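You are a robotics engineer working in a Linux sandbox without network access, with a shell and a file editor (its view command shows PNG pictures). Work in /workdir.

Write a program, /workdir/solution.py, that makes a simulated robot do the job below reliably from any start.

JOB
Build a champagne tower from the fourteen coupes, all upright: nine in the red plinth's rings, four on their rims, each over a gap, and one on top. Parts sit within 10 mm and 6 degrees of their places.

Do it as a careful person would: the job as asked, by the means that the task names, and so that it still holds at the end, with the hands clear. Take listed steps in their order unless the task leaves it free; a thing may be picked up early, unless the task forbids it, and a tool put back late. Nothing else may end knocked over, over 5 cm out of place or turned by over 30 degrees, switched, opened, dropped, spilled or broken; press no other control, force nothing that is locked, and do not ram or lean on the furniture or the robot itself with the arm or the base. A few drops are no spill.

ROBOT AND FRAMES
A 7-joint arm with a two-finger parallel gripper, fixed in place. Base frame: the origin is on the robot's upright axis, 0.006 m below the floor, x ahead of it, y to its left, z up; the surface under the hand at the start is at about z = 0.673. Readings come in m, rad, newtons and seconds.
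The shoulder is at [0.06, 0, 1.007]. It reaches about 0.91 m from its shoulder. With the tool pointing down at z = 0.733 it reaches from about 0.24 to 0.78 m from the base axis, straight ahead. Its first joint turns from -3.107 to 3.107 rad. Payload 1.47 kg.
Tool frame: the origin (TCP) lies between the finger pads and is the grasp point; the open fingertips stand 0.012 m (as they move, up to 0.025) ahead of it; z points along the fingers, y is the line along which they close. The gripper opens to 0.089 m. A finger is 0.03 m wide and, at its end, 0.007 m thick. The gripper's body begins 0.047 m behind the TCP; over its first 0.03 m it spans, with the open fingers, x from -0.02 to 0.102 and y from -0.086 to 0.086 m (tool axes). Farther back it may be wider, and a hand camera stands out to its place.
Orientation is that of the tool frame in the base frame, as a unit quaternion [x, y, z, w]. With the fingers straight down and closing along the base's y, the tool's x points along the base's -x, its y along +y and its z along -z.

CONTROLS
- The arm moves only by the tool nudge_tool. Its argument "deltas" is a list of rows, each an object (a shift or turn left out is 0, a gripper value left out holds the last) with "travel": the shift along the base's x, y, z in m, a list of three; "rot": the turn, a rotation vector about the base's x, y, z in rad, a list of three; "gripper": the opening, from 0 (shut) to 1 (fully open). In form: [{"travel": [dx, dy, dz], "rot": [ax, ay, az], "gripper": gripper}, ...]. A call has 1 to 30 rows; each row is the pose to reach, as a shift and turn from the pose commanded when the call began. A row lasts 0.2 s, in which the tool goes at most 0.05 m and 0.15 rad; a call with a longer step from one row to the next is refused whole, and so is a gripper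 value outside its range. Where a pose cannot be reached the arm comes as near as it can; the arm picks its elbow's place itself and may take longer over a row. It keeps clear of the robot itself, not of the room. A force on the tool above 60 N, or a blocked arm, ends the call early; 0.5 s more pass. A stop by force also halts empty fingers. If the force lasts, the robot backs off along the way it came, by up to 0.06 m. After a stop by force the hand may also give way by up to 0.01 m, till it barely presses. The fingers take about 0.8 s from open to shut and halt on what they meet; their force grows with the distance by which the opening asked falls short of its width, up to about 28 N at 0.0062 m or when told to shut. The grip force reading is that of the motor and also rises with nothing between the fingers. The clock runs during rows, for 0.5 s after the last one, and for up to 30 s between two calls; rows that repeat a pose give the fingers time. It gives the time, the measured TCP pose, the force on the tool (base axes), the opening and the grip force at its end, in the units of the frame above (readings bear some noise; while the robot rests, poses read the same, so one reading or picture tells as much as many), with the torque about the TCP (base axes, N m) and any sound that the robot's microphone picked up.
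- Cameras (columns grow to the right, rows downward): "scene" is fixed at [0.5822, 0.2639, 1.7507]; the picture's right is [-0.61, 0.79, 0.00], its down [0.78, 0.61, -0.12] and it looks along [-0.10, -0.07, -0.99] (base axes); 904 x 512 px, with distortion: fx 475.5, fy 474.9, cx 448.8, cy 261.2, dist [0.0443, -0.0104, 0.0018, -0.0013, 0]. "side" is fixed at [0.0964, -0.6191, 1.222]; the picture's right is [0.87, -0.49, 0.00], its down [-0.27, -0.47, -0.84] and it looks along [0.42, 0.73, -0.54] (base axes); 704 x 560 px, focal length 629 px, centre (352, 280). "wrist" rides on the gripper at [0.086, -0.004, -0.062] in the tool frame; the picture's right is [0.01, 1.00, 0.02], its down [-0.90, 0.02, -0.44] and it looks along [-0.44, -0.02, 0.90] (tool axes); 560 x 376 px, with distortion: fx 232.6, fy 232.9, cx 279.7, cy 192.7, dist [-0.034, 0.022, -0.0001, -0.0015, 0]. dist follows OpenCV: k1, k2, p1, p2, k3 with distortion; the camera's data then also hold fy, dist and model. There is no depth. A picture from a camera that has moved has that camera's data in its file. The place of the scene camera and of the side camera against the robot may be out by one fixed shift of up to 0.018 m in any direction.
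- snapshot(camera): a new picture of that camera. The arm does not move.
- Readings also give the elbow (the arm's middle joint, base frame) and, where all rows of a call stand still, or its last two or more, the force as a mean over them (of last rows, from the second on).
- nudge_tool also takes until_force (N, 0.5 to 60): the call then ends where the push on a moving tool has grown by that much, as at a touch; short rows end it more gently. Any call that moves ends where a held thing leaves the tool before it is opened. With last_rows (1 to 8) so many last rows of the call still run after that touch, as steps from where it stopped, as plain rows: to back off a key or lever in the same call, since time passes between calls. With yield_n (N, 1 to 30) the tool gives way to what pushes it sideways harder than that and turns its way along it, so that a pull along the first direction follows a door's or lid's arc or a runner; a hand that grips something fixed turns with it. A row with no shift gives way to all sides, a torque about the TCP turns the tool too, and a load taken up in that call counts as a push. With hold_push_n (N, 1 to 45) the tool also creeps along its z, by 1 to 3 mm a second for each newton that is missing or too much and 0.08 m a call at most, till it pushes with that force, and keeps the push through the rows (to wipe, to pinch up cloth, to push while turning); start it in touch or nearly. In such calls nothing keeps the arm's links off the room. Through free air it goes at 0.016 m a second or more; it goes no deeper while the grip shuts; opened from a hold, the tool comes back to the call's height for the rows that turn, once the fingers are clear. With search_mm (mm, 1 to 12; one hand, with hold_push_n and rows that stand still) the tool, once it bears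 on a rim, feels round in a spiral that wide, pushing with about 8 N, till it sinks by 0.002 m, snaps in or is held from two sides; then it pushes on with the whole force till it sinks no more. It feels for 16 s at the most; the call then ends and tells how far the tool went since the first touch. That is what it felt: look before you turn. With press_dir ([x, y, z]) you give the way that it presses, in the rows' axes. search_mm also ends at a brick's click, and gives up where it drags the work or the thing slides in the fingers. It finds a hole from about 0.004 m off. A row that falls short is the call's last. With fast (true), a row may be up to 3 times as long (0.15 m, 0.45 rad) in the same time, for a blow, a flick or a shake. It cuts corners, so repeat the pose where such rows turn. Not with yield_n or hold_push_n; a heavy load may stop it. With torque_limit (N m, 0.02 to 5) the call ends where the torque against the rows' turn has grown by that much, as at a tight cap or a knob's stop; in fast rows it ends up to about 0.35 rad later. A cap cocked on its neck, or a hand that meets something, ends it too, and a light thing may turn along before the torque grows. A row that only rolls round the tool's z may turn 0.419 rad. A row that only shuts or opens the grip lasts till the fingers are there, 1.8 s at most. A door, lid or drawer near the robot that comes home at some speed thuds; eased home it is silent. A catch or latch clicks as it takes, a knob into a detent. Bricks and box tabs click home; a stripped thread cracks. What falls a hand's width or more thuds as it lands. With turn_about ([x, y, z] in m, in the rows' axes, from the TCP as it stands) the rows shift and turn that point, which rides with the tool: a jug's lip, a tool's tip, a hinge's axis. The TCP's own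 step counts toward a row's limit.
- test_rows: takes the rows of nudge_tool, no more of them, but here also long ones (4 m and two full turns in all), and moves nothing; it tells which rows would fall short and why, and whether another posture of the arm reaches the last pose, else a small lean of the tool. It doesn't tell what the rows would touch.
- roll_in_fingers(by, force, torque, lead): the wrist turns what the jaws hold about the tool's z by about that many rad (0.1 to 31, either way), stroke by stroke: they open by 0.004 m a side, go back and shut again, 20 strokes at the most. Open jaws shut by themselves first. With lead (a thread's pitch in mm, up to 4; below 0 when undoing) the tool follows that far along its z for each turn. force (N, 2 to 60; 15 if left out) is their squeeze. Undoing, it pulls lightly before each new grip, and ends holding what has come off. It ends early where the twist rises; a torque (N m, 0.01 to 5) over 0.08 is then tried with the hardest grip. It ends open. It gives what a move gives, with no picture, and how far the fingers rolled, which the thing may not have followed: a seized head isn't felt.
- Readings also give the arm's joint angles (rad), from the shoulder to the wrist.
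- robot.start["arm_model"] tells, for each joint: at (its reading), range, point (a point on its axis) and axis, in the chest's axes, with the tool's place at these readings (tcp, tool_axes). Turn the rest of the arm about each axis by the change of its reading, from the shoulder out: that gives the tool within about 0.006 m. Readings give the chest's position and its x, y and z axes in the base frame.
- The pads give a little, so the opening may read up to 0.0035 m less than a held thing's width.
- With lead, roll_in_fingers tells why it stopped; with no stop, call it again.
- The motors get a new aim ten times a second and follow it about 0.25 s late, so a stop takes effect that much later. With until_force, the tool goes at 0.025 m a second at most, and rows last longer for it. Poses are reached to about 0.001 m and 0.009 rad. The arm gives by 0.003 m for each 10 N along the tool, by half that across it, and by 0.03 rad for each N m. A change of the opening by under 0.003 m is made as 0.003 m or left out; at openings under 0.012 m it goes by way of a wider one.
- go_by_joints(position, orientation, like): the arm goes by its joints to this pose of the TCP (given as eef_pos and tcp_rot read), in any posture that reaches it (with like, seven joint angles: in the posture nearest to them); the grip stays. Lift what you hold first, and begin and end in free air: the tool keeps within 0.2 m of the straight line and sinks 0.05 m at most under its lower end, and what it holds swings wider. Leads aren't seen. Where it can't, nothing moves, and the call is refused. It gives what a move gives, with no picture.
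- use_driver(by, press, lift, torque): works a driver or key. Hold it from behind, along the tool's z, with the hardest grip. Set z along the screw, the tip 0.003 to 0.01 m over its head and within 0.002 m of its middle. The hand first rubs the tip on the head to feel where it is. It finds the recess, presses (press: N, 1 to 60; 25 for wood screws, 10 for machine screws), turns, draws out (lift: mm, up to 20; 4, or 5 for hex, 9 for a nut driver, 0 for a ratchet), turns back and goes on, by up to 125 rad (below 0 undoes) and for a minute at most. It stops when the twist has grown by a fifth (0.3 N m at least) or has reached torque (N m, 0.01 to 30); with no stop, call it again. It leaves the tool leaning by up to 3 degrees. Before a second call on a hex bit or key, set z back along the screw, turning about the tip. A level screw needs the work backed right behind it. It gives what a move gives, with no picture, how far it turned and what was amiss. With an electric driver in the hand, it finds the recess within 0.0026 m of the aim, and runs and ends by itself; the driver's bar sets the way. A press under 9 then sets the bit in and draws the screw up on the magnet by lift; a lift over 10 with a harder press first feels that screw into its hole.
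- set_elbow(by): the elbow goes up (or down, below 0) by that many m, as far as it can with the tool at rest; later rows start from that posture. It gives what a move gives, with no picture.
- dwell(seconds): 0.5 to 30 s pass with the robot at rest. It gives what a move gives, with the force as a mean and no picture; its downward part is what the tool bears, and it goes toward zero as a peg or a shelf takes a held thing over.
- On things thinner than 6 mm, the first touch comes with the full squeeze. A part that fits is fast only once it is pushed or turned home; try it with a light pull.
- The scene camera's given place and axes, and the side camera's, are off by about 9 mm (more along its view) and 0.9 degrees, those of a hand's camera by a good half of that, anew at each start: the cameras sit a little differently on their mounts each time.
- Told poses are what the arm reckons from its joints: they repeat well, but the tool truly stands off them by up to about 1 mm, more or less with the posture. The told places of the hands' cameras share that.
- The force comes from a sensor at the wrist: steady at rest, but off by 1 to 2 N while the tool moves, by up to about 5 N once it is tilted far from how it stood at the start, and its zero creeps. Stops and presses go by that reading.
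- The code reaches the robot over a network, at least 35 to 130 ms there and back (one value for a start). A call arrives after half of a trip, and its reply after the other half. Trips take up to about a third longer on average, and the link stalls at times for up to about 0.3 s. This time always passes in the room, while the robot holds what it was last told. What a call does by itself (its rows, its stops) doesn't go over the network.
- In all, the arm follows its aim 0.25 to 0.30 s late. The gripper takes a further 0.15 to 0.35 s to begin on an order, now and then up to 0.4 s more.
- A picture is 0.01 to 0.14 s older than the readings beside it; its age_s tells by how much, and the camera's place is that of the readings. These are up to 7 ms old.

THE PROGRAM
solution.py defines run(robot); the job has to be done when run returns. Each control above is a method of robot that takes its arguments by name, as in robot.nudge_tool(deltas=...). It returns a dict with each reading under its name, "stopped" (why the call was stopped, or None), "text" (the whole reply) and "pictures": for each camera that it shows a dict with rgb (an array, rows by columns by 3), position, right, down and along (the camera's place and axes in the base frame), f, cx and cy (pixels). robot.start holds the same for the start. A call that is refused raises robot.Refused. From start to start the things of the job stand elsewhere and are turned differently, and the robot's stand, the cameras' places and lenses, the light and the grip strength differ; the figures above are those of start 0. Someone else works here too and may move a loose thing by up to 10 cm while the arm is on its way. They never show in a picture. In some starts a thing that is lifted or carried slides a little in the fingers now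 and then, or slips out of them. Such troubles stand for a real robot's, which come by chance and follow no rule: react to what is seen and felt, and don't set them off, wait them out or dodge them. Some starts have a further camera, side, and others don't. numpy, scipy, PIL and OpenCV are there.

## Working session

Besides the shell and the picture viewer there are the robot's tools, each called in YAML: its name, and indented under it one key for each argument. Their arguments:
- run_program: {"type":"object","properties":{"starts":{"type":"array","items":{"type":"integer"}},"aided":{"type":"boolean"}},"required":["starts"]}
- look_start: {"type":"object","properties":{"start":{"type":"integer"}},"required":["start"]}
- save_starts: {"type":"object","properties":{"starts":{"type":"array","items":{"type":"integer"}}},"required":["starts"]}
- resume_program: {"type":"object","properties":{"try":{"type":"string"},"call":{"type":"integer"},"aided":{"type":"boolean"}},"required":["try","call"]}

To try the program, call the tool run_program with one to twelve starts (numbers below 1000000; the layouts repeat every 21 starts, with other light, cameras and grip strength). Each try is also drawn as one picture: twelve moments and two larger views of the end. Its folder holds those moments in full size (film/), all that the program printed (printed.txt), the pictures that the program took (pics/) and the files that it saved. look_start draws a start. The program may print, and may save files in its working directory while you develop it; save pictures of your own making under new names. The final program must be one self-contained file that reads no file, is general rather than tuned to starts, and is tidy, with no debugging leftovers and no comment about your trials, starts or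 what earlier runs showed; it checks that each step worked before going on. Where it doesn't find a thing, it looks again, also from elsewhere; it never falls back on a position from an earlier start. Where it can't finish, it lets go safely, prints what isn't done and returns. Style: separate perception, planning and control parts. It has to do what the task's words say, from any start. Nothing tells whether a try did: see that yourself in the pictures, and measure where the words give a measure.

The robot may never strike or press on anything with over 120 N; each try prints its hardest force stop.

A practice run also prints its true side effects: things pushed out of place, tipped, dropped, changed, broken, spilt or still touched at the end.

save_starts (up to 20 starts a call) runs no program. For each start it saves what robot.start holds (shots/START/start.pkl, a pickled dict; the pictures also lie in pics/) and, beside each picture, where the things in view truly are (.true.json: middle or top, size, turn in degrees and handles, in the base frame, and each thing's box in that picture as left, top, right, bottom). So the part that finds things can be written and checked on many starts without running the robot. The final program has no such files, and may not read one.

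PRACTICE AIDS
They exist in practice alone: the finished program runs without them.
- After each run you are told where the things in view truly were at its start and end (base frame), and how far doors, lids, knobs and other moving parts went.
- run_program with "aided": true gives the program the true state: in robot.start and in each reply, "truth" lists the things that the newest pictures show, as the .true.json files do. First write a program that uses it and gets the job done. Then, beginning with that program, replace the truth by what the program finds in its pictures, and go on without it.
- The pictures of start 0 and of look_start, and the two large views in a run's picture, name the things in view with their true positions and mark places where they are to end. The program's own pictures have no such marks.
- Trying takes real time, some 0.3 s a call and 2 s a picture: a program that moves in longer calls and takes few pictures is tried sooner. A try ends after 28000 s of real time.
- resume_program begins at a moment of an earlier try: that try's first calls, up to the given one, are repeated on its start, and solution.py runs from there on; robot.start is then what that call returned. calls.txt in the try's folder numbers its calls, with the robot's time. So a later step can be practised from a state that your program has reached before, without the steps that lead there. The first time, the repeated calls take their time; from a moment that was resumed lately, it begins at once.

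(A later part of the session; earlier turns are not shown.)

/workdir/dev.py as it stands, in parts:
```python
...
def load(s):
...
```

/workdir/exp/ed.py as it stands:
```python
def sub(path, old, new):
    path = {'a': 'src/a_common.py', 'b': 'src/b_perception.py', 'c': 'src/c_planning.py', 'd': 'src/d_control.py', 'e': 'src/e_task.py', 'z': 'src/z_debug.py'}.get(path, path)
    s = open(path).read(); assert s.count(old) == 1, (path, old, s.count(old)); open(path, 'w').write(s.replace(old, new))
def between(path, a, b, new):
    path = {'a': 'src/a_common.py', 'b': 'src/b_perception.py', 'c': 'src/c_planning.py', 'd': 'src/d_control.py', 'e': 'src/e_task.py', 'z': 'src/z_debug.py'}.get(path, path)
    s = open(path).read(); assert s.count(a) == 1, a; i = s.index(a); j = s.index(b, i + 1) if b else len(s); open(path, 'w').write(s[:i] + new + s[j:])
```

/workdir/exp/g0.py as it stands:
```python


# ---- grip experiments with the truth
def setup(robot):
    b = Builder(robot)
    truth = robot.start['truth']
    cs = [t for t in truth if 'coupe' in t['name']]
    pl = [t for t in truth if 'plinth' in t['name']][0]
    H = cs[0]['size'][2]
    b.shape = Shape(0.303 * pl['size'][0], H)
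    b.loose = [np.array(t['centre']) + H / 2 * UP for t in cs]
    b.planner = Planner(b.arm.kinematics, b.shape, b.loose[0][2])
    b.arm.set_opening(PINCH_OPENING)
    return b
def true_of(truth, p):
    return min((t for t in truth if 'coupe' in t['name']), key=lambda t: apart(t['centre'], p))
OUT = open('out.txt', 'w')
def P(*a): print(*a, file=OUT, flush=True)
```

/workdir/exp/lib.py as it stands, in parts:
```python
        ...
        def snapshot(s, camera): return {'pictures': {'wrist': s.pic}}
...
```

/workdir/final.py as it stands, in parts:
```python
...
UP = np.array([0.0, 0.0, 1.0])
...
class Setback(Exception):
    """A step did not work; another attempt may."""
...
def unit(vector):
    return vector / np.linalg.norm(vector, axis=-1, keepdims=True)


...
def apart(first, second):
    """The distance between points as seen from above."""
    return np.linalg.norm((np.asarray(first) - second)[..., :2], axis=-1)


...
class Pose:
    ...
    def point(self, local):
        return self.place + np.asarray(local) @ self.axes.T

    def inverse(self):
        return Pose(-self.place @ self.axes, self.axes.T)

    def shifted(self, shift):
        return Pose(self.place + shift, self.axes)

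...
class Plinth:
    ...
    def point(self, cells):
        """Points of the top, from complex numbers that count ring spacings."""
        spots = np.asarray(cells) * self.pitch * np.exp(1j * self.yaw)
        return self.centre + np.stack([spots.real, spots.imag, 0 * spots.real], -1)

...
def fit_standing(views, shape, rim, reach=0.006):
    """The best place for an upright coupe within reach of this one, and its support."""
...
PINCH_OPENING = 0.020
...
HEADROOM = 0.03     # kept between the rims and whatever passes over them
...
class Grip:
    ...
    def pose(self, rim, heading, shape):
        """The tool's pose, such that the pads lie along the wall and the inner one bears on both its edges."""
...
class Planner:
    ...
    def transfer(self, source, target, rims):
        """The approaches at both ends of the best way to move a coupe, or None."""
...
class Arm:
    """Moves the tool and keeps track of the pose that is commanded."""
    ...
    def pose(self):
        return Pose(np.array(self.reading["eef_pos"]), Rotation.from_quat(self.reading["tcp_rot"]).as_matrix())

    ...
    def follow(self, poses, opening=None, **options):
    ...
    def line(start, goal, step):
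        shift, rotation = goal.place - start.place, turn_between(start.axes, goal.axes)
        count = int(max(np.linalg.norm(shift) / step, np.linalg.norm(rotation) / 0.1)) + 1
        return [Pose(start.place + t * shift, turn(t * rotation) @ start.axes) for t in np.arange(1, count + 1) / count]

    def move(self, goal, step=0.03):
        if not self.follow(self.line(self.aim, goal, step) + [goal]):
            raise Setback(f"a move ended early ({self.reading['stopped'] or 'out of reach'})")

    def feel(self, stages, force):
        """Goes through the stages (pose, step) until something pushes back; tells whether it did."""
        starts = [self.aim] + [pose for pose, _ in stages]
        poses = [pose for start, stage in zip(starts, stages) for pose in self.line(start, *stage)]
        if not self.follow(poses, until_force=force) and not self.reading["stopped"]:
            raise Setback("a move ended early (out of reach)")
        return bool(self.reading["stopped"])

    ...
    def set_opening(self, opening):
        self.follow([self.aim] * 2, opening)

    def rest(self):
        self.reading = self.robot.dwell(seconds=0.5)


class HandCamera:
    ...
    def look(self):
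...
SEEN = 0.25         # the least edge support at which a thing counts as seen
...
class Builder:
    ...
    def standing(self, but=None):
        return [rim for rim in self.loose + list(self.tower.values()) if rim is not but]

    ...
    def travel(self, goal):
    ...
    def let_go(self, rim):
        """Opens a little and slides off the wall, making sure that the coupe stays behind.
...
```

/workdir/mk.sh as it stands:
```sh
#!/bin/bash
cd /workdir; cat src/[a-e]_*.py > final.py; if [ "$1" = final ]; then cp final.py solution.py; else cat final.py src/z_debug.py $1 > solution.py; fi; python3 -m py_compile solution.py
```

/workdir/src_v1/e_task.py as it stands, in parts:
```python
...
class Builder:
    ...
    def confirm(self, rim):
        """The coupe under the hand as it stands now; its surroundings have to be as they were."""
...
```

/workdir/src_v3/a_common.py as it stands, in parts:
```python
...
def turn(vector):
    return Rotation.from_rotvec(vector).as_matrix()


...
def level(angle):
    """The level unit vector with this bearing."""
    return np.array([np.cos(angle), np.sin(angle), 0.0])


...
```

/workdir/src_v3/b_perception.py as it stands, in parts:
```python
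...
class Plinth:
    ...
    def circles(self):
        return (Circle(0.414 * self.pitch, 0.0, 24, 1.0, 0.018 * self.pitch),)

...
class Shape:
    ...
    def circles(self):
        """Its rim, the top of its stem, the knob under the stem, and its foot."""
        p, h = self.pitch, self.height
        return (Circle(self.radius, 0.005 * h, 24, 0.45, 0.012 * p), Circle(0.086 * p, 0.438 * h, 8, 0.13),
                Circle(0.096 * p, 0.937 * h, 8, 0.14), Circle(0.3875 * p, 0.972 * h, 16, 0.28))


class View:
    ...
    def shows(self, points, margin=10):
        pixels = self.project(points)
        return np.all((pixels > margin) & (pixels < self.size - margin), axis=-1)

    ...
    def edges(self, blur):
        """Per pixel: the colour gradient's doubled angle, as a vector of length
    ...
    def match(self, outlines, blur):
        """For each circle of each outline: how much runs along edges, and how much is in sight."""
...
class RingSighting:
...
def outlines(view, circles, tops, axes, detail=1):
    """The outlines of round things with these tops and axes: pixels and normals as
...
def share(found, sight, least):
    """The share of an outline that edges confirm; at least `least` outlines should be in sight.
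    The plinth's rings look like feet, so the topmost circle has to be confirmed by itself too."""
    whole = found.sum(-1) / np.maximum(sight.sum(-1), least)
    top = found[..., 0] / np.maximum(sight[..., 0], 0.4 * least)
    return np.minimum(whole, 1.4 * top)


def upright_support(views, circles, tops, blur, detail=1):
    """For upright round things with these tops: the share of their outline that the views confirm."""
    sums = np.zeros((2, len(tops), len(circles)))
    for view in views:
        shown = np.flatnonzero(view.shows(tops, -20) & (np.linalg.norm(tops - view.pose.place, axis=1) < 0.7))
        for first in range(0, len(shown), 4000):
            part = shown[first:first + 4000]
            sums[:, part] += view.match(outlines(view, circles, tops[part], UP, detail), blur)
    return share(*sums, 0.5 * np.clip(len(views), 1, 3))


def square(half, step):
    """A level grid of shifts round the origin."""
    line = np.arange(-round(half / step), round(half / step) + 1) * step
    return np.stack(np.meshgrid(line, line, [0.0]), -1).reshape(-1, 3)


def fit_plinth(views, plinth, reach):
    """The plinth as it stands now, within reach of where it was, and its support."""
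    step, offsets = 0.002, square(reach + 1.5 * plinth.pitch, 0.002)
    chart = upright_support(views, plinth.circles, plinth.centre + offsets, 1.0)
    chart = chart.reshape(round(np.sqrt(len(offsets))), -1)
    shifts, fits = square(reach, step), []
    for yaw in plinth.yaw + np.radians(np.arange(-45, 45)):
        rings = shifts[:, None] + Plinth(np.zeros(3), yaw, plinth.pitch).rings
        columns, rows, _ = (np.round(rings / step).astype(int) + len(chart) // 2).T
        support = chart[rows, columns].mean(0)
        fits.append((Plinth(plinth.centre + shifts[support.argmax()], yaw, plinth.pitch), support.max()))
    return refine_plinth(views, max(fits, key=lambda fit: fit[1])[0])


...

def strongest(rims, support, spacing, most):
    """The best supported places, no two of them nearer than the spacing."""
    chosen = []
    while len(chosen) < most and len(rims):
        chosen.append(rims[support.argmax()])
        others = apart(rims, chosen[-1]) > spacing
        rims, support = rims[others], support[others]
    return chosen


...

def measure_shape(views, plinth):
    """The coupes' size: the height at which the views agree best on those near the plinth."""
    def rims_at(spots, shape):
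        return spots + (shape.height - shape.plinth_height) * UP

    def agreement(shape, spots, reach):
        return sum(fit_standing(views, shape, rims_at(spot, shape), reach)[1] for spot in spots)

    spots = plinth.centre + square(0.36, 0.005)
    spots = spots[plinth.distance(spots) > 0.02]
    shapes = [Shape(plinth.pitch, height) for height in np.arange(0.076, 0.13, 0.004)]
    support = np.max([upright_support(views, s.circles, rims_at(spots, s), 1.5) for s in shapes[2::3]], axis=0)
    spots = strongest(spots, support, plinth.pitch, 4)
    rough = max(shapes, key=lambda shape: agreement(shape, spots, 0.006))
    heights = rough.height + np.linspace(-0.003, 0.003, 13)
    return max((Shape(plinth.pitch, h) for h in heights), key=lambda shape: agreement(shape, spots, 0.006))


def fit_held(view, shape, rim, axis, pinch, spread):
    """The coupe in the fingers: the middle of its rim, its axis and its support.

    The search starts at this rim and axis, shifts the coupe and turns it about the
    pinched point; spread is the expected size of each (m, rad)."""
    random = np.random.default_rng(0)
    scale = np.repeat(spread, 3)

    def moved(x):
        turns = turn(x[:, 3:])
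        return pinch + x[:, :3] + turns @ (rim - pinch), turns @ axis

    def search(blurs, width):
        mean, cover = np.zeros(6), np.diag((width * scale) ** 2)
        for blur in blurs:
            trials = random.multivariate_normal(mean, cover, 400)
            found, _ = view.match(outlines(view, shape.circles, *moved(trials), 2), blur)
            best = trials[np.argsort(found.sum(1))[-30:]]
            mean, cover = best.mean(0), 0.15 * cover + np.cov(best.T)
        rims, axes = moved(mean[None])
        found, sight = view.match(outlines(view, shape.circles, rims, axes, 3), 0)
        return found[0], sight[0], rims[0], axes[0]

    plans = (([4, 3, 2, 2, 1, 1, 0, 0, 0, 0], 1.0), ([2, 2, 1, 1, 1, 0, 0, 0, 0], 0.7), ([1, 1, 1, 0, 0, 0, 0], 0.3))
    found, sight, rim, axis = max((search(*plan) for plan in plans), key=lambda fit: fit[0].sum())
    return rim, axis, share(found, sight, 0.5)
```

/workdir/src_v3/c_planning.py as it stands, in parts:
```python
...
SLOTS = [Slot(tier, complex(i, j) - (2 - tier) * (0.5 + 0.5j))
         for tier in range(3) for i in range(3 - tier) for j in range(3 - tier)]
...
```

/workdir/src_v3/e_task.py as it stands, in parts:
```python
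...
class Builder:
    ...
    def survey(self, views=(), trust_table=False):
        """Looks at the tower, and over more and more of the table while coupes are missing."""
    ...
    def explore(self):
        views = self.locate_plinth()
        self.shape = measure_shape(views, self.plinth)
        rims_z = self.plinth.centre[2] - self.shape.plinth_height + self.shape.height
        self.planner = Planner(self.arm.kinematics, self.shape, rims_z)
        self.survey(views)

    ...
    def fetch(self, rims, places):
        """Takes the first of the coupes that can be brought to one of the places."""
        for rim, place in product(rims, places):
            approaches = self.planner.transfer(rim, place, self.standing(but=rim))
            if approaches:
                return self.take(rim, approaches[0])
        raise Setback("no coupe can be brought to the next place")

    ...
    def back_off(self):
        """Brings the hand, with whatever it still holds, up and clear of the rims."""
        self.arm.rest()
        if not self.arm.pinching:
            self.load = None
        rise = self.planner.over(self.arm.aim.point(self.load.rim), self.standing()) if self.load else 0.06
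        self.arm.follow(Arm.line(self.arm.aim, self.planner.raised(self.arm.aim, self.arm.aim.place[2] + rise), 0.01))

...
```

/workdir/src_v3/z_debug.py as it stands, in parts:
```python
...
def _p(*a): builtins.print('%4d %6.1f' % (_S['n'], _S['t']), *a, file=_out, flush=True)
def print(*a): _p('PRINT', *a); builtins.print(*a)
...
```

```bash
cd /workdir && for d in runs/013_* runs/016_* runs/017_*; do echo -n "$(basename $d):$(grep -c 'stand 1 0.009' $d/out.txt)/$(grep -c 'stand 1 0.015' $d/out.txt) "; done; echo; python3 - <<'EOF'
import glob, re, numpy as np
m = []
for run in glob.glob('/workdir/runs/01[67]_*'):
    s = [float(re.search(r'sup (\S+)', l)[1]) for l in open(run + '/out.txt') if 'stand 1 0.009' in l]
    m += [a - b for a, b in zip(s[::2], s[1::2])]
print(len(m), np.round(np.sort(m)[:12], 2), np.median(m))
EOF
grep -n "" runs/018_start21/calls.txt | sed -n '56,84p' | cut -c1-200
```

```text
013_start0:28/14 013_start10:28/14 013_start15:28/14 013_start19:28/14 013_start2:28/14 013_start5:28/14 016_start1:28/14 016_start11:28/14 016_start12:28/14 016_start13:28/14 016_start14:28/14 016_start3:30/15 016_start4:30/15 016_start5:28/14 016_start6:28/14 016_start7:28/14 016_start8:8/4 016_start9:28/14 017_start16:28/14 017_start17:28/14 017_start18:28/14 017_start20:28/14 017_start21:28/14 017_start23:28/14 017_start24:28/14 017_start25:28/14 017_start31:28/14 017_start36:28/14 017_start40:28/14 017_start8:28/14 
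328 [0.06 0.07 0.07 0.08 0.08 0.08 0.09 0.09 0.09 0.09 0.09 0.09] 0.18
56:56 113.5 s snapshot
57:57 115.0 s nudge_tool
58:58 117.7 s go_by_joints
59:59 119.0 s dwell
60:60 121.7 s nudge_tool
61:61 123.1 s nudge_tool
62:62 124.8 s nudge_tool
63:63 126.9 s nudge_tool
64:64 128.8 s nudge_tool
65:65 130.7 s nudge_tool
66:66 137.1 s nudge_tool
67:67 138.8 s nudge_tool
68:68 140.7 s nudge_tool
69:69 140.8 s snapshot
70:70 142.4 s nudge_tool
71:71 144.8 s go_by_joints
72:72 145.9 s dwell
73:73 149.6 s nudge_tool
74:74 151.0 s nudge_tool
75:75 152.2 s dwell
76:76 153.3 s dwell
77:77 153.4 s snapshot
78:78 155.1 s nudge_tool
79:79 156.9 s nudge_tool
80:80 157.1 s snapshot
81:81 158.6 s nudge_tool
82:82 159.7 s nudge_tool
83:83 162.9 s go_by_joints
84:84 164.0 s nudge_tool
```

```bash
cd /workdir && cat > exp/g6.py <<'EOF'
def run(robot):
    class A(Arm):
        def __init__(s, robot): s.robot, s.reading = robot, robot.dwell(seconds=0.5); s.aim = s.pose
    arm = A(robot); robot.snapshot(camera='wrist')
    def show(tag):
        r = arm.reading; t = true_of(r['truth'], arm.pose.place)
        print(tag, r['eef_pos'], r['opening'], r.get('mean force', r['ft_force']), t['centre'], t['tilt'])
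    arm.rest(); show('start'); print(np.round(arm.pose.axes, 2).tolist())
    arm.set_opening(0.014); show('open'); robot.snapshot(camera='wrist')
    for i in range(6):
        arm.move(arm.aim.shifted(0.008 * UP), 0.01); show(i)
        if i in (0, 5): robot.snapshot(camera='wrist')
EOF
cat final.py exp/g0.py exp/g6.py > solution.py
```

```text
(no output)
```

resume_program:
  try: "018_start21"
  call: 66
  aided: true

```text
start 21: the program ran to its end; ended at 148 s after 13 calls; force stops 0; side effects: toast coupe1 is still touched; toast coupe1 does not stay where it was left; picture: runs/019_start21/film.png
truly, at the start (base frame, m): red plinth middle [0.541, 0.144, 0.681], turned -68.0 degrees; champagne coupe middle [0.367, 0.434, 0.721], turned 71.0 degrees; champagne coupe middle [0.333, -0.001, 0.721], turned 6.0 degrees; champagne coupe middle [0.663, 0.522, 0.721], turned 85.0 degrees; champagne coupe middle [0.348, -0.276, 0.721], turned 10.0 degrees; champagne coupe middle [0.562, 0.392, 0.721], turned 117.0 degrees; champagne coupe middle [0.554, -0.035, 0.721], turned -92.0 degrees; champagne coupe middle [0.411, 0.567, 0.721], turned -172.0 degrees; champagne coupe middle [0.343, -0.139, 0.721], turned -160.0 degrees; champagne coupe middle [0.351, 0.294, 0.721], turned 108.0 degrees; champagne coupe middle [0.442, -0.121, 0.721], turned 21.0 degrees; champagne coupe middle [0.696, 0.356, 0.721], turned 76.0 degrees; champagne coupe middle [0.765, -0.005, 0.721], turned 167.0 degrees; champagne coupe middle [0.537, 0.538, 0.721], turned 163.0 degrees; champagne coupe middle [0.468, -0.291, 0.721], turned -67.0 degrees
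truly, at the end (base frame, m): red plinth middle [0.541, 0.144, 0.681], turned -68.0 degrees; champagne coupe middle [0.368, 0.442, 0.769], turned 92.0 degrees; champagne coupe middle [0.333, -0.001, 0.721], turned 6.0 degrees; champagne coupe middle [0.663, 0.522, 0.721], turned 85.0 degrees; champagne coupe middle [0.348, -0.276, 0.721], turned 10.0 degrees; champagne coupe middle [0.562, 0.392, 0.721], turned 117.0 degrees; champagne coupe middle [0.554, -0.035, 0.721], turned -92.0 degrees; champagne coupe middle [0.409, 0.566, 0.721], turned -173.0 degrees; champagne coupe middle [0.344, -0.138, 0.721], turned -159.0 degrees; champagne coupe middle [0.351, 0.294, 0.721], turned 108.0 degrees; champagne coupe middle [0.442, -0.121, 0.721], turned 21.0 degrees; champagne coupe middle [0.695, 0.355, 0.721], turned 75.0 degrees; champagne coupe middle [0.765, -0.005, 0.721], turned 167.0 degrees; champagne coupe middle [0.537, 0.538, 0.721], turned 163.0 degrees; champagne coupe middle [0.469, -0.291, 0.721], turned -68.0 degrees
start [0.3398, 0.4533, 0.7822] 0.0065 [-0.18, 0.38, 0.49] [0.366, 0.434, 0.722] 2
[[0.58, 0.81, 0.05], [0.82, -0.58, -0.04], [-0.0, 0.06, -1.0]]
open [0.3397, 0.4533, 0.782] 0.014 [-0.21, 0.41, -0.07] [0.369, 0.433, 0.722] 2
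0 [0.3396, 0.4532, 0.7903] 0.014 [-0.4, 0.1, -0.9] [0.368, 0.442, 0.73] 3
1 [0.3396, 0.4531, 0.7975] 0.014 [0.0, 0.6, -0.8] [0.368, 0.442, 0.737] 3
2 [0.3396, 0.4534, 0.806] 0.014 [-0.2, 0.3, -1.0] [0.368, 0.442, 0.745] 3
3 [0.3394, 0.453, 0.8142] 0.014 [-0.2, 0.1, -1.1] [0.368, 0.441, 0.753] 3
4 [0.3395, 0.4532, 0.8223] 0.014 [0.0, 0.3, -0.8] [0.368, 0.442, 0.761] 3
5 [0.3398, 0.4535, 0.8298] 0.014 [0.0, 0.3, -1.0] [0.368, 0.442, 0.769] 3
```

```bash
cd /workdir && cat > exp/g6.py <<'EOF'
def run(robot):
    class A(Arm):
        def __init__(s, robot): s.robot, s.reading = robot, robot.dwell(seconds=0.5); s.aim = s.pose
    arm = A(robot); robot.snapshot(camera='wrist')
    def show(tag):
        r = arm.reading; t = true_of(r['truth'], arm.pose.place)
        print(tag, r['eef_pos'], r['opening'], r.get('mean force', r['ft_force']), t['centre'], t['tilt'], t['yaw'])
    arm.rest(); show('start')
    low, across = arm.aim, arm.aim.axes[:, 1]; along = unit(UP - across * across[2])
    arm.set_opening(arm.opening + 0.0055); show('open')
    for i in range(3):
        arm.move(low.shifted(0.007 * along), 0.002); show('up')
        if i == 0: robot.snapshot(camera='wrist')
        arm.feel([(low.shifted(-0.001 * along), 0.002)], 2.0); show('down')
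    arm.move(low.shifted(0.04 * along), 0.008); show('top')
EOF
cat final.py exp/g0.py exp/g6.py > solution.py
```

```text
(no output)
```

resume_program:
  try: "018_start21"
  call: 66
  aided: true

```text
start 21: the program ran to its end; ended at 154 s after 12 calls; force stops 0; side effects: none; picture: runs/020_start21/film.png
truly, at the start (base frame, m): red plinth middle [0.541, 0.144, 0.681], turned -68.0 degrees; champagne coupe middle [0.367, 0.434, 0.721], turned 71.0 degrees; champagne coupe middle [0.333, -0.001, 0.721], turned 6.0 degrees; champagne coupe middle [0.663, 0.522, 0.721], turned 85.0 degrees; champagne coupe middle [0.348, -0.276, 0.721], turned 10.0 degrees; champagne coupe middle [0.562, 0.392, 0.721], turned 117.0 degrees; champagne coupe middle [0.554, -0.035, 0.721], turned -92.0 degrees; champagne coupe middle [0.411, 0.567, 0.721], turned -172.0 degrees; champagne coupe middle [0.343, -0.139, 0.721], turned -160.0 degrees; champagne coupe middle [0.351, 0.294, 0.721], turned 108.0 degrees; champagne coupe middle [0.442, -0.121, 0.721], turned 21.0 degrees; champagne coupe middle [0.696, 0.356, 0.721], turned 76.0 degrees; champagne coupe middle [0.765, -0.005, 0.721], turned 167.0 degrees; champagne coupe middle [0.537, 0.538, 0.721], turned 163.0 degrees; champagne coupe middle [0.468, -0.291, 0.721], turned -67.0 degrees
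truly, at the end (base frame, m): red plinth middle [0.541, 0.144, 0.681], turned -68.0 degrees; champagne coupe middle [0.368, 0.437, 0.721], turned 86.0 degrees; champagne coupe middle [0.333, -0.001, 0.721], turned 6.0 degrees; champagne coupe middle [0.663, 0.522, 0.721], turned 85.0 degrees; champagne coupe middle [0.348, -0.276, 0.721], turned 10.0 degrees; champagne coupe middle [0.562, 0.392, 0.721], turned 117.0 degrees; champagne coupe middle [0.554, -0.035, 0.721], turned -92.0 degrees; champagne coupe middle [0.409, 0.566, 0.721], turned -173.0 degrees; champagne coupe middle [0.344, -0.138, 0.721], turned -159.0 degrees; champagne coupe middle [0.351, 0.294, 0.721], turned 108.0 degrees; champagne coupe middle [0.442, -0.121, 0.721], turned 21.0 degrees; champagne coupe middle [0.695, 0.355, 0.721], turned 75.0 degrees; champagne coupe middle [0.765, -0.005, 0.721], turned 167.0 degrees; champagne coupe middle [0.537, 0.538, 0.721], turned 163.0 degrees; champagne coupe middle [0.469, -0.291, 0.721], turned -68.0 degrees
start [0.3398, 0.4533, 0.7822] 0.0065 [-0.18, 0.38, 0.49] [0.366, 0.434, 0.722] 2 70.0
open [0.3398, 0.4533, 0.782] 0.0121 [-0.21, 0.4, -0.08] [0.368, 0.433, 0.722] 2 73.0
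up [0.3388, 0.454, 0.7892] 0.0121 [-0.1, 0.4, -0.8] [0.367, 0.441, 0.729] 3 87.0
down [0.3398, 0.4533, 0.7809] 0.0121 [-0.3, 0.2, 0.0] [0.369, 0.441, 0.721] 1 86.0
up [0.3396, 0.4533, 0.7891] 0.0121 [0.0, 0.1, -0.1] [0.368, 0.437, 0.721] 0 86.0
down [0.3396, 0.4535, 0.7815] 0.0121 [-0.1, 0.4, 0.2] [0.368, 0.437, 0.721] 0 86.0
up [0.3395, 0.4533, 0.7892] 0.0121 [0.0, 0.1, -0.3] [0.368, 0.437, 0.721] 0 86.0
down [0.3393, 0.4532, 0.7808] 0.0121 [-0.3, 0.1, 0.1] [0.368, 0.437, 0.721] 0 86.0
top [0.3374, 0.4544, 0.822] 0.0121 [-0.1, 0.0, 0.0] [0.368, 0.437, 0.721] 0 86.0
```

```bash
cd /workdir && python3 - <<'EOF'
import sys; sys.path.insert(0, 'exp')
from ed import *
between('e', '    def let_go(self', '    # Building', '''    def let_go(self, rim):
        """Opens a little and slides off the wall; goes down again if the coupe comes along.
        Gives its rim as seen from above."""
        low, across = self.arm.aim, self.arm.aim.axes[:, 1]
        along_wall, depth = unit(UP - across * across[2]), self.load.grip.depth(self.shape)
        self.arm.set_opening(self.arm.opening + 0.0055)
        self.load = None
        for _ in range(5):
            for rise, step in ((0.008, 0.002), (depth + HEADROOM, 0.008)):
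                self.arm.follow(Arm.line(self.arm.aim, low.shifted(rise * along_wall), step) + [low.shifted(rise * along_wall)])
                view = self.camera.look()
                (seen, stands), (_, hangs) = (fit_standing([view], self.shape, rim + z * UP, 0.015) for z in (0, rise))
                if stands < max(SEEN, hangs):
                    break
            else:
                return seen
            self.arm.feel([(low.shifted(-0.001 * along_wall), 0.002)], 2.0)
        self.loose.append(rim)
        raise Setback("the coupe is not seen where it was set down")

''')
EOF
./mk.sh; cat > exp/g7.py <<'EOF'
def run(robot):
    b = setup(robot); arm = b.arm; rng = np.random.default_rng(1); H = b.shape.height
    for k in range(16):
        truth = robot.snapshot(camera='scene')['truth']
        cs = [t for t in truth if 'coupe' in t['name']]
        b.loose = [np.array(t['centre']) + H / 2 * UP for t in cs if t['tilt'] < 3]
        if not b.loose: break
        rim = b.loose[rng.integers(len(b.loose))]
        ap = b.planner.transfer(rim, rim, b.standing(but=rim))
        if not ap: continue
        ap = ap[0]; pose = ap.grip.pose(rim, ap.heading, b.shape); depth = ap.grip.depth(b.shape); h = rng.uniform(0.04, 0.16)
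        try:
            arm.set_opening(PINCH_OPENING); b.travel(pose.shifted((depth + HEADROOM) * UP))
            if arm.feel([(pose.shifted(0.010 * UP), 0.005)], 3.0): raise Setback('met')
            arm.set_opening(0.0)
            if not arm.pinching: raise Setback('nopinch')
            arm.move(arm.aim.shifted(h * UP), 0.02); arm.set_opening(arm.opening + 0.0031)
            arm.rest(); arm.rest(); arm.rest()
            now = [t for t in robot.snapshot(camera='scene')['truth'] if 'coupe' in t['name']]
            P(k, 'lean %.0f h %.2f' % (np.degrees(ap.grip.lean), h), len(now), [(round(apart(t['centre'], rim), 3).item(), t['tilt']) for t in now if min(np.linalg.norm(np.array(t['centre']) - c['centre']) for c in cs) > 0.004])
        except Setback as e: P(k, str(e)[:60])
        arm.set_opening(0.02); arm.follow(Arm.line(arm.aim, arm.aim.shifted(0.02 * UP), 0.01))
EOF
cat final.py exp/g0.py exp/g7.py > solution.py
```

```text
(no output)
```

run_program:
  starts: [3,19,2]
  aided: true

```text
start 3: the program ran to its end; ended at 272 s after 212 calls; force stops 0; side effects: toast coupe1 on the floor; toast coupe7 on the floor; toast coupe13 on the floor; toast coupe13 was dropped, not set down; toast coupe7 was dropped, not set down; toast coupe5 was dropped, not set down; picture: runs/021_start3/film.png
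truly, at the start (base frame, m): red plinth middle [0.659, 0.19, 0.699], turned 79.0 degrees; champagne coupe middle [0.396, 0.72, 0.74], turned 22.0 degrees; champagne coupe middle [0.441, 0.131, 0.74], turned -107.0 degrees; champagne coupe middle [0.722, 0.46, 0.74], turned -40.0 degrees; champagne coupe middle [0.428, -0.163, 0.74], turned 99.0 degrees; champagne coupe middle [0.593, 0.649, 0.74], turned -157.0 degrees; champagne coupe middle [0.606, -0.245, 0.74], turned -116.0 degrees; champagne coupe middle [0.4, 0.295, 0.74], turned -39.0 degrees; champagne coupe middle [0.403, -0.061, 0.74], turned -70.0 degrees; champagne coupe middle [0.471, 0.572, 0.74], turned 79.0 degrees; champagne coupe middle [0.524, -0.042, 0.74], turned -99.0 degrees; champagne coupe middle [0.565, 0.441, 0.74], turned -86.0 degrees; champagne coupe middle [0.645, -0.067, 0.74], turned -7.0 degrees; champagne coupe middle [0.356, 0.549, 0.74], turned -70.0 degrees; champagne coupe middle [0.473, -0.32, 0.74], turned 22.0 degrees
truly, at the end (base frame, m): red plinth middle [0.659, 0.19, 0.699], turned 79.0 degrees; champagne coupe middle [0.293, 1.091, 0.04], turned 6.0 degrees; champagne coupe middle [0.409, 0.255, 0.729], turned -156.0 degrees; champagne coupe middle [0.686, 0.527, 0.729], turned 25.0 degrees; champagne coupe middle [0.457, -0.064, 0.73], turned 152.0 degrees; champagne coupe middle [0.745, 0.763, 0.73], turned -109.0 degrees; champagne coupe middle [0.681, -0.117, 0.73], turned -146.0 degrees; champagne coupe middle [-0.161, 0.508, 0.04], turned 38.0 degrees; champagne coupe middle [0.418, 0.049, 0.73], turned -20.0 degrees; champagne coupe middle [0.364, 0.557, 0.73], turned 135.0 degrees; champagne coupe middle [0.54, 0.075, 0.738], turned -101.0 degrees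; champagne coupe middle [0.425, 0.442, 0.73], turned -95.0 degrees; champagne coupe middle [0.652, 0.032, 0.738], turned -5.0 degrees; champagne coupe middle [-0.101, 0.658, 0.05], turned -131.0 degrees; champagne coupe middle [0.503, -0.234, 0.73], turned -43.0 degrees

start 19: the program ran to its end; ended at 290 s after 213 calls; force stops 0; side effects: toast coupe10 was dropped, not set down; toast coupe5 was dropped, not set down; toast coupe2 was dropped, not set down; picture: runs/021_start19/film.png
truly, at the start (base frame, m): red plinth middle [0.431, 0.109, 0.856], turned -47.0 degrees; champagne coupe middle [0.093, 0.234, 0.902], turned -39.0 degrees; champagne coupe middle [0.528, -0.144, 0.902], turned -154.0 degrees; champagne coupe middle [0.521, 0.408, 0.902], turned 139.0 degrees; champagne coupe middle [0.884, -0.064, 0.902], turned -81.0 degrees; champagne coupe middle [0.186, 0.174, 0.902], turned 46.0 degrees; champagne coupe middle [0.685, 0.0, 0.902], turned 129.0 degrees; champagne coupe middle [0.258, 0.316, 0.902], turned -153.0 degrees; champagne coupe middle [0.58, -0.275, 0.902], turned -141.0 degrees; champagne coupe middle [0.192, 0.526, 0.902], turned -53.0 degrees; champagne coupe middle [0.694, -0.188, 0.902], turned 130.0 degrees; champagne coupe middle [0.351, 0.46, 0.902], turned -169.0 degrees; champagne coupe middle [0.681, 0.216, 0.902], turned -170.0 degrees; champagne coupe middle [0.024, 0.409, 0.902], turned 140.0 degrees; champagne coupe middle [0.779, -0.265, 0.902], turned 94.0 degrees
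truly, at the end (base frame, m): red plinth middle [0.431, 0.109, 0.856], turned -47.0 degrees; champagne coupe middle [0.031, 0.317, 0.887], turned 70.0 degrees; champagne coupe middle [0.603, -0.138, 0.886], turned -62.0 degrees; champagne coupe middle [0.405, 0.371, 0.887], turned 114.0 degrees; champagne coupe middle [0.906, -0.218, 0.887], turned 161.0 degrees; champagne coupe middle [0.144, 0.2, 0.887], turned 63.0 degrees; champagne coupe middle [0.618, -0.031, 0.887], turned 103.0 degrees; champagne coupe middle [0.192, 0.411, 0.887], turned -124.0 degrees; champagne coupe middle [0.623, -0.216, 0.887], turned -162.0 degrees; champagne coupe middle [0.085, 0.552, 0.887], turned -86.0 degrees; champagne coupe middle [0.871, -0.14, 0.887], turned 42.0 degrees; champagne coupe middle [0.362, 0.708, 0.887], turned 75.0 degrees; champagne coupe middle [0.598, 0.292, 0.887], turned -135.0 degrees; champagne coupe middle [-0.111, 0.393, 0.887], turned 100.0 degrees; champagne coupe middle [0.732, -0.381, 0.887], turned 148.0 degrees

start 2: the program ran to its end; ended at 254 s after 209 calls; force stops 0; side effects: toast coupe1 on the floor; toast coupe1 was dropped, not set down; toast coupe11 was dropped, not set down; picture: runs/021_start2/film.png
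truly, at the start (base frame, m): red plinth middle [0.529, 0.39, 0.62], turned 114.0 degrees; champagne coupe middle [0.103, 0.337, 0.656], turned -119.0 degrees; champagne coupe middle [0.369, 0.098, 0.656], turned -122.0 degrees; champagne coupe middle [0.204, 0.385, 0.656], turned 34.0 degrees; champagne coupe middle [0.478, 0.147, 0.656], turned -33.0 degrees; champagne coupe middle [0.318, 0.452, 0.656], turned -16.0 degrees; champagne coupe middle [0.478, 0.003, 0.656], turned 95.0 degrees; champagne coupe middle [0.218, 0.244, 0.656], turned 173.0 degrees; champagne coupe middle [0.569, -0.093, 0.656], turned -176.0 degrees; champagne coupe middle [0.405, 0.61, 0.656], turned -47.0 degrees; champagne coupe middle [0.554, 0.096, 0.656], turned -51.0 degrees; champagne coupe middle [0.122, 0.637, 0.656], turned -34.0 degrees; champagne coupe middle [0.636, 0.147, 0.656], turned 71.0 degrees; champagne coupe middle [0.135, 0.5, 0.656], turned -127.0 degrees; champagne coupe middle [0.411, 0.242, 0.656], turned 151.0 degrees
truly, at the end (base frame, m): red plinth middle [0.529, 0.39, 0.62], turned 114.0 degrees; champagne coupe middle [-1.146, -0.454, 0.031], turned 129.0 degrees; champagne coupe middle [0.346, 0.178, 0.643], turned -75.0 degrees; champagne coupe middle [0.07, 0.427, 0.643], turned 70.0 degrees; champagne coupe middle [0.419, 0.269, 0.643], turned 21.0 degrees; champagne coupe middle [0.248, 0.478, 0.656], turned -18.0 degrees; champagne coupe middle [0.459, 0.116, 0.643], turned 57.0 degrees; champagne coupe middle [0.204, 0.282, 0.643], turned 59.0 degrees; champagne coupe middle [0.56, -0.035, 0.656], turned 173.0 degrees; champagne coupe middle [0.405, 0.61, 0.656], turned -47.0 degrees; champagne coupe middle [0.533, 0.19, 0.643], turned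 3.0 degrees; champagne coupe middle [0.258, 0.689, 0.643], turned -61.0 degrees; champagne coupe middle [0.617, 0.243, 0.643], turned 18.0 degrees; champagne coupe middle [0.02, 0.507, 0.643], turned -97.0 degrees; champagne coupe middle [0.343, 0.341, 0.643], turned -155.0 degrees
```

```bash
cd /workdir; for d in runs/021_*; do echo == $d; cut -c1-160 $d/out.txt; done
```

```text
== runs/021_start19
0 met
1 lean 0 h 0.06 14 [(0.154, 0), (0.08, 85)]
2 lean 15 h 0.08 14 [(0.113, 85)]
3 lean 40 h 0.09 14 [(0.125, 85)]
4 lean 56 h 0.09 14 [(0.132, 85)]
5 lean 0 h 0.11 14 [(0.219, 0), (0.248, 85)]
6 lean 0 h 0.13 14 [(0.071, 85)]
7 lean 0 h 0.10 14 [(0.087, 85), (0.139, 86)]
8 a move ended early (stopped in row 5: the held thing left th
9 lean 0 h 0.08 14 [(0.16, 86), (0.077, 86)]
10 lean 0 h 0.06 14 [(0.122, 85)]
11 lean 0 h 0.09 14 [(0.066, 85)]
12 lean 0 h 0.07 14 [(0.136, 85)]
13 lean 0 h 0.13 14 [(0.211, 85), (0.049, 85)]
14 lean 0 h 0.10 14 [(0.107, 85)]
15 lean 15 h 0.16 14 [(0.209, 85), (0.153, 85), (0.166, 85)]
== runs/021_start2
0 nopinch
1 a move ended early (stopped in row 4: the held thing left th
2 lean 0 h 0.08 14 [(0.098, 85)]
3 lean 0 h 0.09 14 [(0.113, 85)]
4 lean 0 h 0.09 14 [(0.034, 0)]
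5 lean 0 h 0.11 14 [(0.096, 85)]
6 lean 0 h 0.13 14 [(0.075, 0)]
7 lean 0 h 0.10 14 [(1.288, 85)]
8 lean 0 h 0.13 14 [(1.673, 85), (0.146, 85)]
9 lean 0 h 0.08 14 [(0.102, 85), (0.203, 85)]
10 lean 0 h 0.06 14 [(0.083, 85), (0.172, 0)]
11 lean 0 h 0.09 14 [(0.095, 85)]
12 lean 0 h 0.07 14 [(0.115, 85)]
13 lean 0 h 0.13 14 [(0.075, 0)]
14 lean 0 h 0.10 14 [(0.139, 85)]
15 a move ended early (stopped in row 8: the held thing left th
== runs/021_start3
0 lean 0 h 0.15 14 [(0.6, 85)]
1 lean 0 h 0.06 14 [(0.111, 85)]
2 lean 0 h 0.08 14 [(0.099, 73)]
3 lean 0 h 0.09 14 [(0.169, 0), (0.115, 85)]
4 lean 40 h 0.09 14 [(0.102, 85)]
5 lean 0 h 0.11 14 [(0.153, 85)]
6 lean 40 h 0.13 14 [(0.412, 85)]
7 lean 0 h 0.10 14 [(0.126, 85)]
8 lean 0 h 0.13 14 [(0.118, 73)]
9 lean 50 h 0.08 14 [(0.135, 85), (0.011, 0)]
10 lean 0 h 0.06 14 [(0.102, 85), (0.105, 85)]
11 lean 0 h 0.09 14 [(0.135, 85)]
12 lean 0 h 0.07 14 [(0.47, 180)]
13 lean 50 h 0.13 14 [(0.163, 85), (0.197, 85)]
14 lean 0 h 0.07 14 [(0.108, 85), (0.138, 85)]
```

```bash
cd /workdir && cat > exp/g6.py <<'EOF'
def run(robot):
    class A(Arm):
        def __init__(s, robot): s.robot, s.reading = robot, robot.dwell(seconds=0.5); s.aim = s.pose
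    arm = A(robot); robot.snapshot(camera='wrist')
    def show(tag):
        r = arm.reading; t = true_of(r['truth'], arm.pose.place)
        print(tag, r['eef_pos'][2], r['opening'], r['grip_force'], r.get('mean force', r['ft_force']), np.round(1000 * arm.pose.inverse().point(t['centre'])).astype(int), t['tilt'])
    for i in range(3): arm.rest(); show('start')
    for i in range(9):
        arm.follow([arm.aim.shifted(0.012 * UP)]); show(i)
EOF
cat final.py exp/g0.py exp/g6.py > solution.py
```

```text
(no output)
```

resume_program:
  try: "016_start3"
  call: 252
  aided: true

```text
start 3: the program ran to its end; ended at 366 s after 14 calls; force stops 0; side effects: toast coupe9 is still touched; picture: runs/022_start3/film.png
truly, at the start (base frame, m): red plinth middle [0.659, 0.19, 0.699], turned 79.0 degrees; champagne coupe middle [0.396, 0.72, 0.74], turned 22.0 degrees; champagne coupe middle [0.441, 0.131, 0.74], turned -107.0 degrees; champagne coupe middle [0.722, 0.46, 0.74], turned -40.0 degrees; champagne coupe middle [0.428, -0.163, 0.74], turned 99.0 degrees; champagne coupe middle [0.593, 0.649, 0.74], turned -157.0 degrees; champagne coupe middle [0.606, -0.245, 0.74], turned -116.0 degrees; champagne coupe middle [0.4, 0.295, 0.74], turned -39.0 degrees; champagne coupe middle [0.403, -0.061, 0.74], turned -70.0 degrees; champagne coupe middle [0.471, 0.572, 0.74], turned 79.0 degrees; champagne coupe middle [0.524, -0.042, 0.74], turned -99.0 degrees; champagne coupe middle [0.565, 0.441, 0.74], turned -86.0 degrees; champagne coupe middle [0.645, -0.067, 0.74], turned -7.0 degrees; champagne coupe middle [0.356, 0.549, 0.74], turned -70.0 degrees; champagne coupe middle [0.473, -0.32, 0.74], turned 22.0 degrees
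truly, at the end (base frame, m): red plinth middle [0.659, 0.19, 0.699], turned 79.0 degrees; champagne coupe middle [0.747, 0.173, 0.756], turned -10.0 degrees; champagne coupe middle [0.441, 0.131, 0.74], turned -107.0 degrees; champagne coupe middle [0.676, 0.278, 0.756], turned -99.0 degrees; champagne coupe middle [0.428, -0.163, 0.74], turned 99.0 degrees; champagne coupe middle [0.765, 0.261, 0.756], turned 170.0 degrees; champagne coupe middle [0.606, -0.245, 0.74], turned -116.0 degrees; champagne coupe middle [0.4, 0.295, 0.74], turned -39.0 degrees; champagne coupe middle [0.403, -0.061, 0.74], turned -70.0 degrees; champagne coupe middle [0.469, 0.571, 0.854], turned 79.0 degrees; champagne coupe middle [0.524, -0.042, 0.74], turned -99.0 degrees; champagne coupe middle [0.565, 0.441, 0.74], turned -86.0 degrees; champagne coupe middle [0.645, -0.067, 0.74], turned -7.0 degrees; champagne coupe middle [0.356, 0.549, 0.74], turned -70.0 degrees; champagne coupe middle [0.473, -0.32, 0.74], turned 22.0 degrees
start 0.8109 0.0068 27.5 [0.35, 0.07, -3.35] [-1 35 60] 1
start 0.8109 0.0068 27.9 [0.34, 0.07, -3.33] [-1 35 60] 1
start 0.8109 0.0068 28.0 [0.32, 0.08, -3.34] [-1 35 60] 1
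0 0.8219 0.0068 28.2 [0.2, -0.3, -3.5] [ 0 35 60] 1
1 0.8342 0.0084 16.4 [0.0, -0.1, -3.7] [ 0 27 70] 10
2 0.8461 0.0068 27.9 [0.5, -0.2, -3.4] [ 0 35 67] 2
3 0.8581 0.0068 27.5 [-0.1, 0.0, -3.3] [ 0 34 67] 2
4 0.8705 0.0068 27.6 [0.1, 0.0, -3.2] [ 0 34 66] 2
5 0.8822 0.0068 28.8 [0.3, -0.2, -3.4] [-1 34 67] 2
6 0.895 0.0068 27.4 [0.2, -0.3, -3.6] [ 0 35 67] 2
7 0.9063 0.0068 27.7 [0.1, 0.0, -3.1] [ 0 35 66] 2
8 0.9178 0.0068 27.7 [0.3, -0.3, -3.8] [ 0 34 66] 2
```

```bash
cd /workdir && python3 - <<'EOF'
import glob, pickle, re, numpy as np
for run in sorted(glob.glob('/workdir/runs/01[367]_*')):
    L = open(run + '/out.txt').read().split('\n'); w = []
    for i, l in enumerate(L):
        if 'held moved' in l and 'nudge 3.0' in L[i - 3] and 'nudge' in L[i - 2]:
            f = [eval(re.search(r'F (\[.*?\])', L[j])[1])[2] for j in (i - 3, i - 1)]; w.append(f[0] - f[1])
    print(run.split('/')[-1][2:].replace('_start', ':'), '%.1f' % np.median(w), end=' | ')
EOF
sed -i 's/    for i in range(3): arm.rest(); show(.start.)/    arm.rest(); show("start"); arm.follow(Arm.line(arm.aim, arm.aim.shifted(0.1 * UP), 0.01)); arm.rest(); show("end"); return/' exp/g6.py; cat final.py exp/g0.py exp/g6.py > solution.py
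```

```text
3:0 1.2 | 3:10 1.1 | 3:15 1.2 | 3:19 1.2 | 3:2 0.9 | 3:5 0.9 | 6:1 2.5 | 6:11 1.7 | 6:12 1.1 | 6:13 0.7 | 6:14 1.1 | 6:3 2.5 | 6:4 1.9 | 6:5 0.9 | 6:6 2.2 | 6:7 1.2 | 6:8 0.7 | 6:9 1.4 | 7:16 0.4 | 7:17 1.6 | 7:18 1.4 | 7:20 1.1 | 7:21 0.9 | 7:23 0.9 | 7:24 1.5 | 7:25 1.2 | 7:31 0.9 | 7:36 2.4 | 7:40 2.8 | 7:8 0.9 | 
```

resume_program:
  try: "016_start3"
  call: 252
  aided: true

```text
start 3: the program ran to its end; ended at 359 s after 5 calls; force stops 0; side effects: none; picture: runs/023_start3/film.png
truly, at the start (base frame, m): red plinth middle [0.659, 0.19, 0.699], turned 79.0 degrees; champagne coupe middle [0.396, 0.72, 0.74], turned 22.0 degrees; champagne coupe middle [0.441, 0.131, 0.74], turned -107.0 degrees; champagne coupe middle [0.722, 0.46, 0.74], turned -40.0 degrees; champagne coupe middle [0.428, -0.163, 0.74], turned 99.0 degrees; champagne coupe middle [0.593, 0.649, 0.74], turned -157.0 degrees; champagne coupe middle [0.606, -0.245, 0.74], turned -116.0 degrees; champagne coupe middle [0.4, 0.295, 0.74], turned -39.0 degrees; champagne coupe middle [0.403, -0.061, 0.74], turned -70.0 degrees; champagne coupe middle [0.471, 0.572, 0.74], turned 79.0 degrees; champagne coupe middle [0.524, -0.042, 0.74], turned -99.0 degrees; champagne coupe middle [0.565, 0.441, 0.74], turned -86.0 degrees; champagne coupe middle [0.645, -0.067, 0.74], turned -7.0 degrees; champagne coupe middle [0.356, 0.549, 0.74], turned -70.0 degrees; champagne coupe middle [0.473, -0.32, 0.74], turned 22.0 degrees
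truly, at the end (base frame, m): red plinth middle [0.659, 0.19, 0.699], turned 79.0 degrees; champagne coupe middle [0.747, 0.173, 0.756], turned -10.0 degrees; champagne coupe middle [0.441, 0.131, 0.74], turned -107.0 degrees; champagne coupe middle [0.676, 0.278, 0.756], turned -99.0 degrees; champagne coupe middle [0.428, -0.163, 0.74], turned 99.0 degrees; champagne coupe middle [0.765, 0.261, 0.756], turned 170.0 degrees; champagne coupe middle [0.606, -0.245, 0.74], turned -116.0 degrees; champagne coupe middle [0.4, 0.295, 0.74], turned -39.0 degrees; champagne coupe middle [0.403, -0.061, 0.74], turned -70.0 degrees; champagne coupe middle [0.434, 0.516, 0.74], turned 72.0 degrees; champagne coupe middle [0.524, -0.042, 0.74], turned -99.0 degrees; champagne coupe middle [0.565, 0.441, 0.74], turned -86.0 degrees; champagne coupe middle [0.645, -0.067, 0.74], turned -7.0 degrees; champagne coupe middle [0.35, 0.549, 0.74], turned -74.0 degrees; champagne coupe middle [0.473, -0.32, 0.74], turned 22.0 degrees
start 0.8109 0.0068 27.5 [0.35, 0.07, -3.35] [-1 35 60] 1
end 0.8635 0.0 22.5 [0.08, -0.38, -0.34] [ -3 -35 121] 0
```

```bash
cd /workdir && python3 - <<'EOF'
import sys; sys.path.insert(0, 'exp')
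from ed import *
between('b', 'def upright_support(', 'def square(', '''def edge_support(views, circles, tops, blur, detail=1, axes=UP):
    """For round things with these tops and axes: the share of their outline that the views confirm."""
    sums = np.zeros((2, len(tops), len(circles)))
    for view in views:
        shown = np.flatnonzero(view.shows(tops, -20) & (np.linalg.norm(tops - view.pose.place, axis=1) < 0.7))
        for first in range(0, len(shown), 4000):
            part = shown[first:first + 4000]
            lines = outlines(view, circles, tops[part], axes[part] if axes.ndim > 1 else axes, detail)
            sums[:, part] += view.match(lines, blur)
    return share(*sums, 0.5 * np.clip(len(views), 1, 3))


''')
s = open('src/b_perception.py').read().replace('upright_support', 'edge_support'); open('src/b_perception.py', 'w').write(s)
between('b', 'def strongest(', 'def measure_shape(', '''def strongest(places, support, spacing, most):
    """The indices of the best supported places, no two of them nearer than the spacing."""
    chosen, left = [], np.arange(len(places))
    while len(chosen) < most and len(left):
        chosen.append(left[support[left].argmax()])
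        left = left[apart(places[left], places[chosen[-1]]) > spacing]
    return chosen


def find_standing(views, shape, rims, most):
    """Upright coupes among the places `rims`: a list of (rim, support), best first."""
    peaks = strongest(rims, edge_support(views, shape.circles, rims, 1.0), 1.6 * shape.radius, most)
    return sorted((fit_standing(views, shape, rim) for rim in rims[peaks]), key=lambda fit: -fit[1])


def fit_lying(views, shape, rim, axis, spread=(0.005, 0.12)):
    """The best rim and axis near these for a coupe that lies on its side, and the support there."""
    middle = rim - 0.5 * shape.height * axis

    def score(trials, blur):
        rims, axes = displaced(rim, axis, middle, trials)
        return edge_support(views, shape.circles, rims, blur, 2, axes)

    best = climb(score, np.repeat(spread, 3), [2, 2, 1, 1, 1, 0, 0, 0, 0])
    rims, axes = displaced(rim, axis, middle, best)
    return rims[0], axes[0], score(best, 0)[0]


def find_lying(views, shape, spots, most):
    """Coupes that lie over any of the spots: a list of (rim, axis, support), best first."""
    slope = (shape.radius - shape.circles[-1].radius) / shape.height
    axes = unit(np.array([level(angle) + slope * UP for angle in np.radians(np.arange(0, 360, 12))]))
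    offsets = 0.5 * shape.height * axes * [1, 1, 0] + shape.radius * UP
    support = np.array([edge_support(views, shape.circles, spots + offset, 2, axes=axis)
                        for offset, axis in zip(offsets, axes)])
    ways = support.argmax(0)
    peaks = strongest(spots, support.max(0), 0.8 * shape.radius, most)
    fits = [fit_lying(views, shape, spots[peak] + offsets[ways[peak]], axes[ways[peak]]) for peak in peaks]
    middles = np.array([rim - 0.5 * shape.height * axis for rim, axis, _ in fits])
    return [fits[best] for best in strongest(middles, np.array([fit[2] for fit in fits]), shape.radius, most)]


''')
sub('b', "spots = strongest(spots, support, plinth.pitch, 4)", "spots = spots[strongest(spots, support, plinth.pitch, 4)]")
sub('b', '''def fit_plinth(views''', '''def displaced(rim, axis, pivot, trials):
    """Rims and axes of a coupe after each trial's shift (3) and turn about the pivot (3)."""
    turns = turn(trials[:, 3:])
    return pivot + trials[:, :3] + turns @ (rim - pivot), turns @ axis


def climb(score, spread, blurs):
    """The best trial near zero, by a cross-entropy search on ever sharper edges."""
    random = np.random.default_rng(0)
    mean, cover = np.zeros(len(spread)), np.diag(spread ** 2)
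    for blur in blurs:
        trials = random.multivariate_normal(mean, cover, 400)
        best = trials[np.argsort(score(trials, blur))[-30:]]
        mean, cover = best.mean(0), 0.15 * cover + np.cov(best.T)
    return mean[None]


def fit_plinth(views''')
between('b', '''    random = np.random.default_rng(0)
    scale''', None, '''    def match(trials, blur, detail):
        return view.match(outlines(view, shape.circles, *displaced(rim, axis, pinch, trials), detail), blur)

    def score(trials, blur):
        return match(trials, blur, 2)[0].sum(1)

    plans = (([4, 3, 2, 2, 1, 1, 0, 0, 0, 0], 1.0), ([2, 2, 1, 1, 1, 0, 0, 0, 0], 0.7), ([1, 1, 1, 0, 0, 0, 0], 0.3))
    best = max((climb(score, width * np.repeat(spread, 3), blurs) for blurs, width in plans),
               key=lambda trial: match(trial, 0, 3)[0].sum())
    rims, axes = displaced(rim, axis, pinch, best)
    return rims[0], axes[0], share(*match(best, 0, 3), 0.5)[0]


''')
EOF
cat > exp/i1.py <<'EOF'
# injection: drop the first coupes, survey, end
def _build(b):
    b.explore(); rng = np.random.default_rng(2)
    for k in range(4):
        q = sorted(b.loose, key=lambda r: rng.random())
        try:
            b.fetch(q, [SLOTS[4].rim(b.plinth, b.shape)]); b.arm.move(b.arm.aim.shifted(-0.05 * UP)); b.arm.set_opening(b.arm.opening + 0.007)
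        except Setback as e: print(e)
        b.arm.set_opening(0.02); b.back_off(); b.load = None
    _p('SURVEY'); b.survey()
Builder.build = _build
EOF
./mk.sh exp/i1.py
```

```text
(no output)
```

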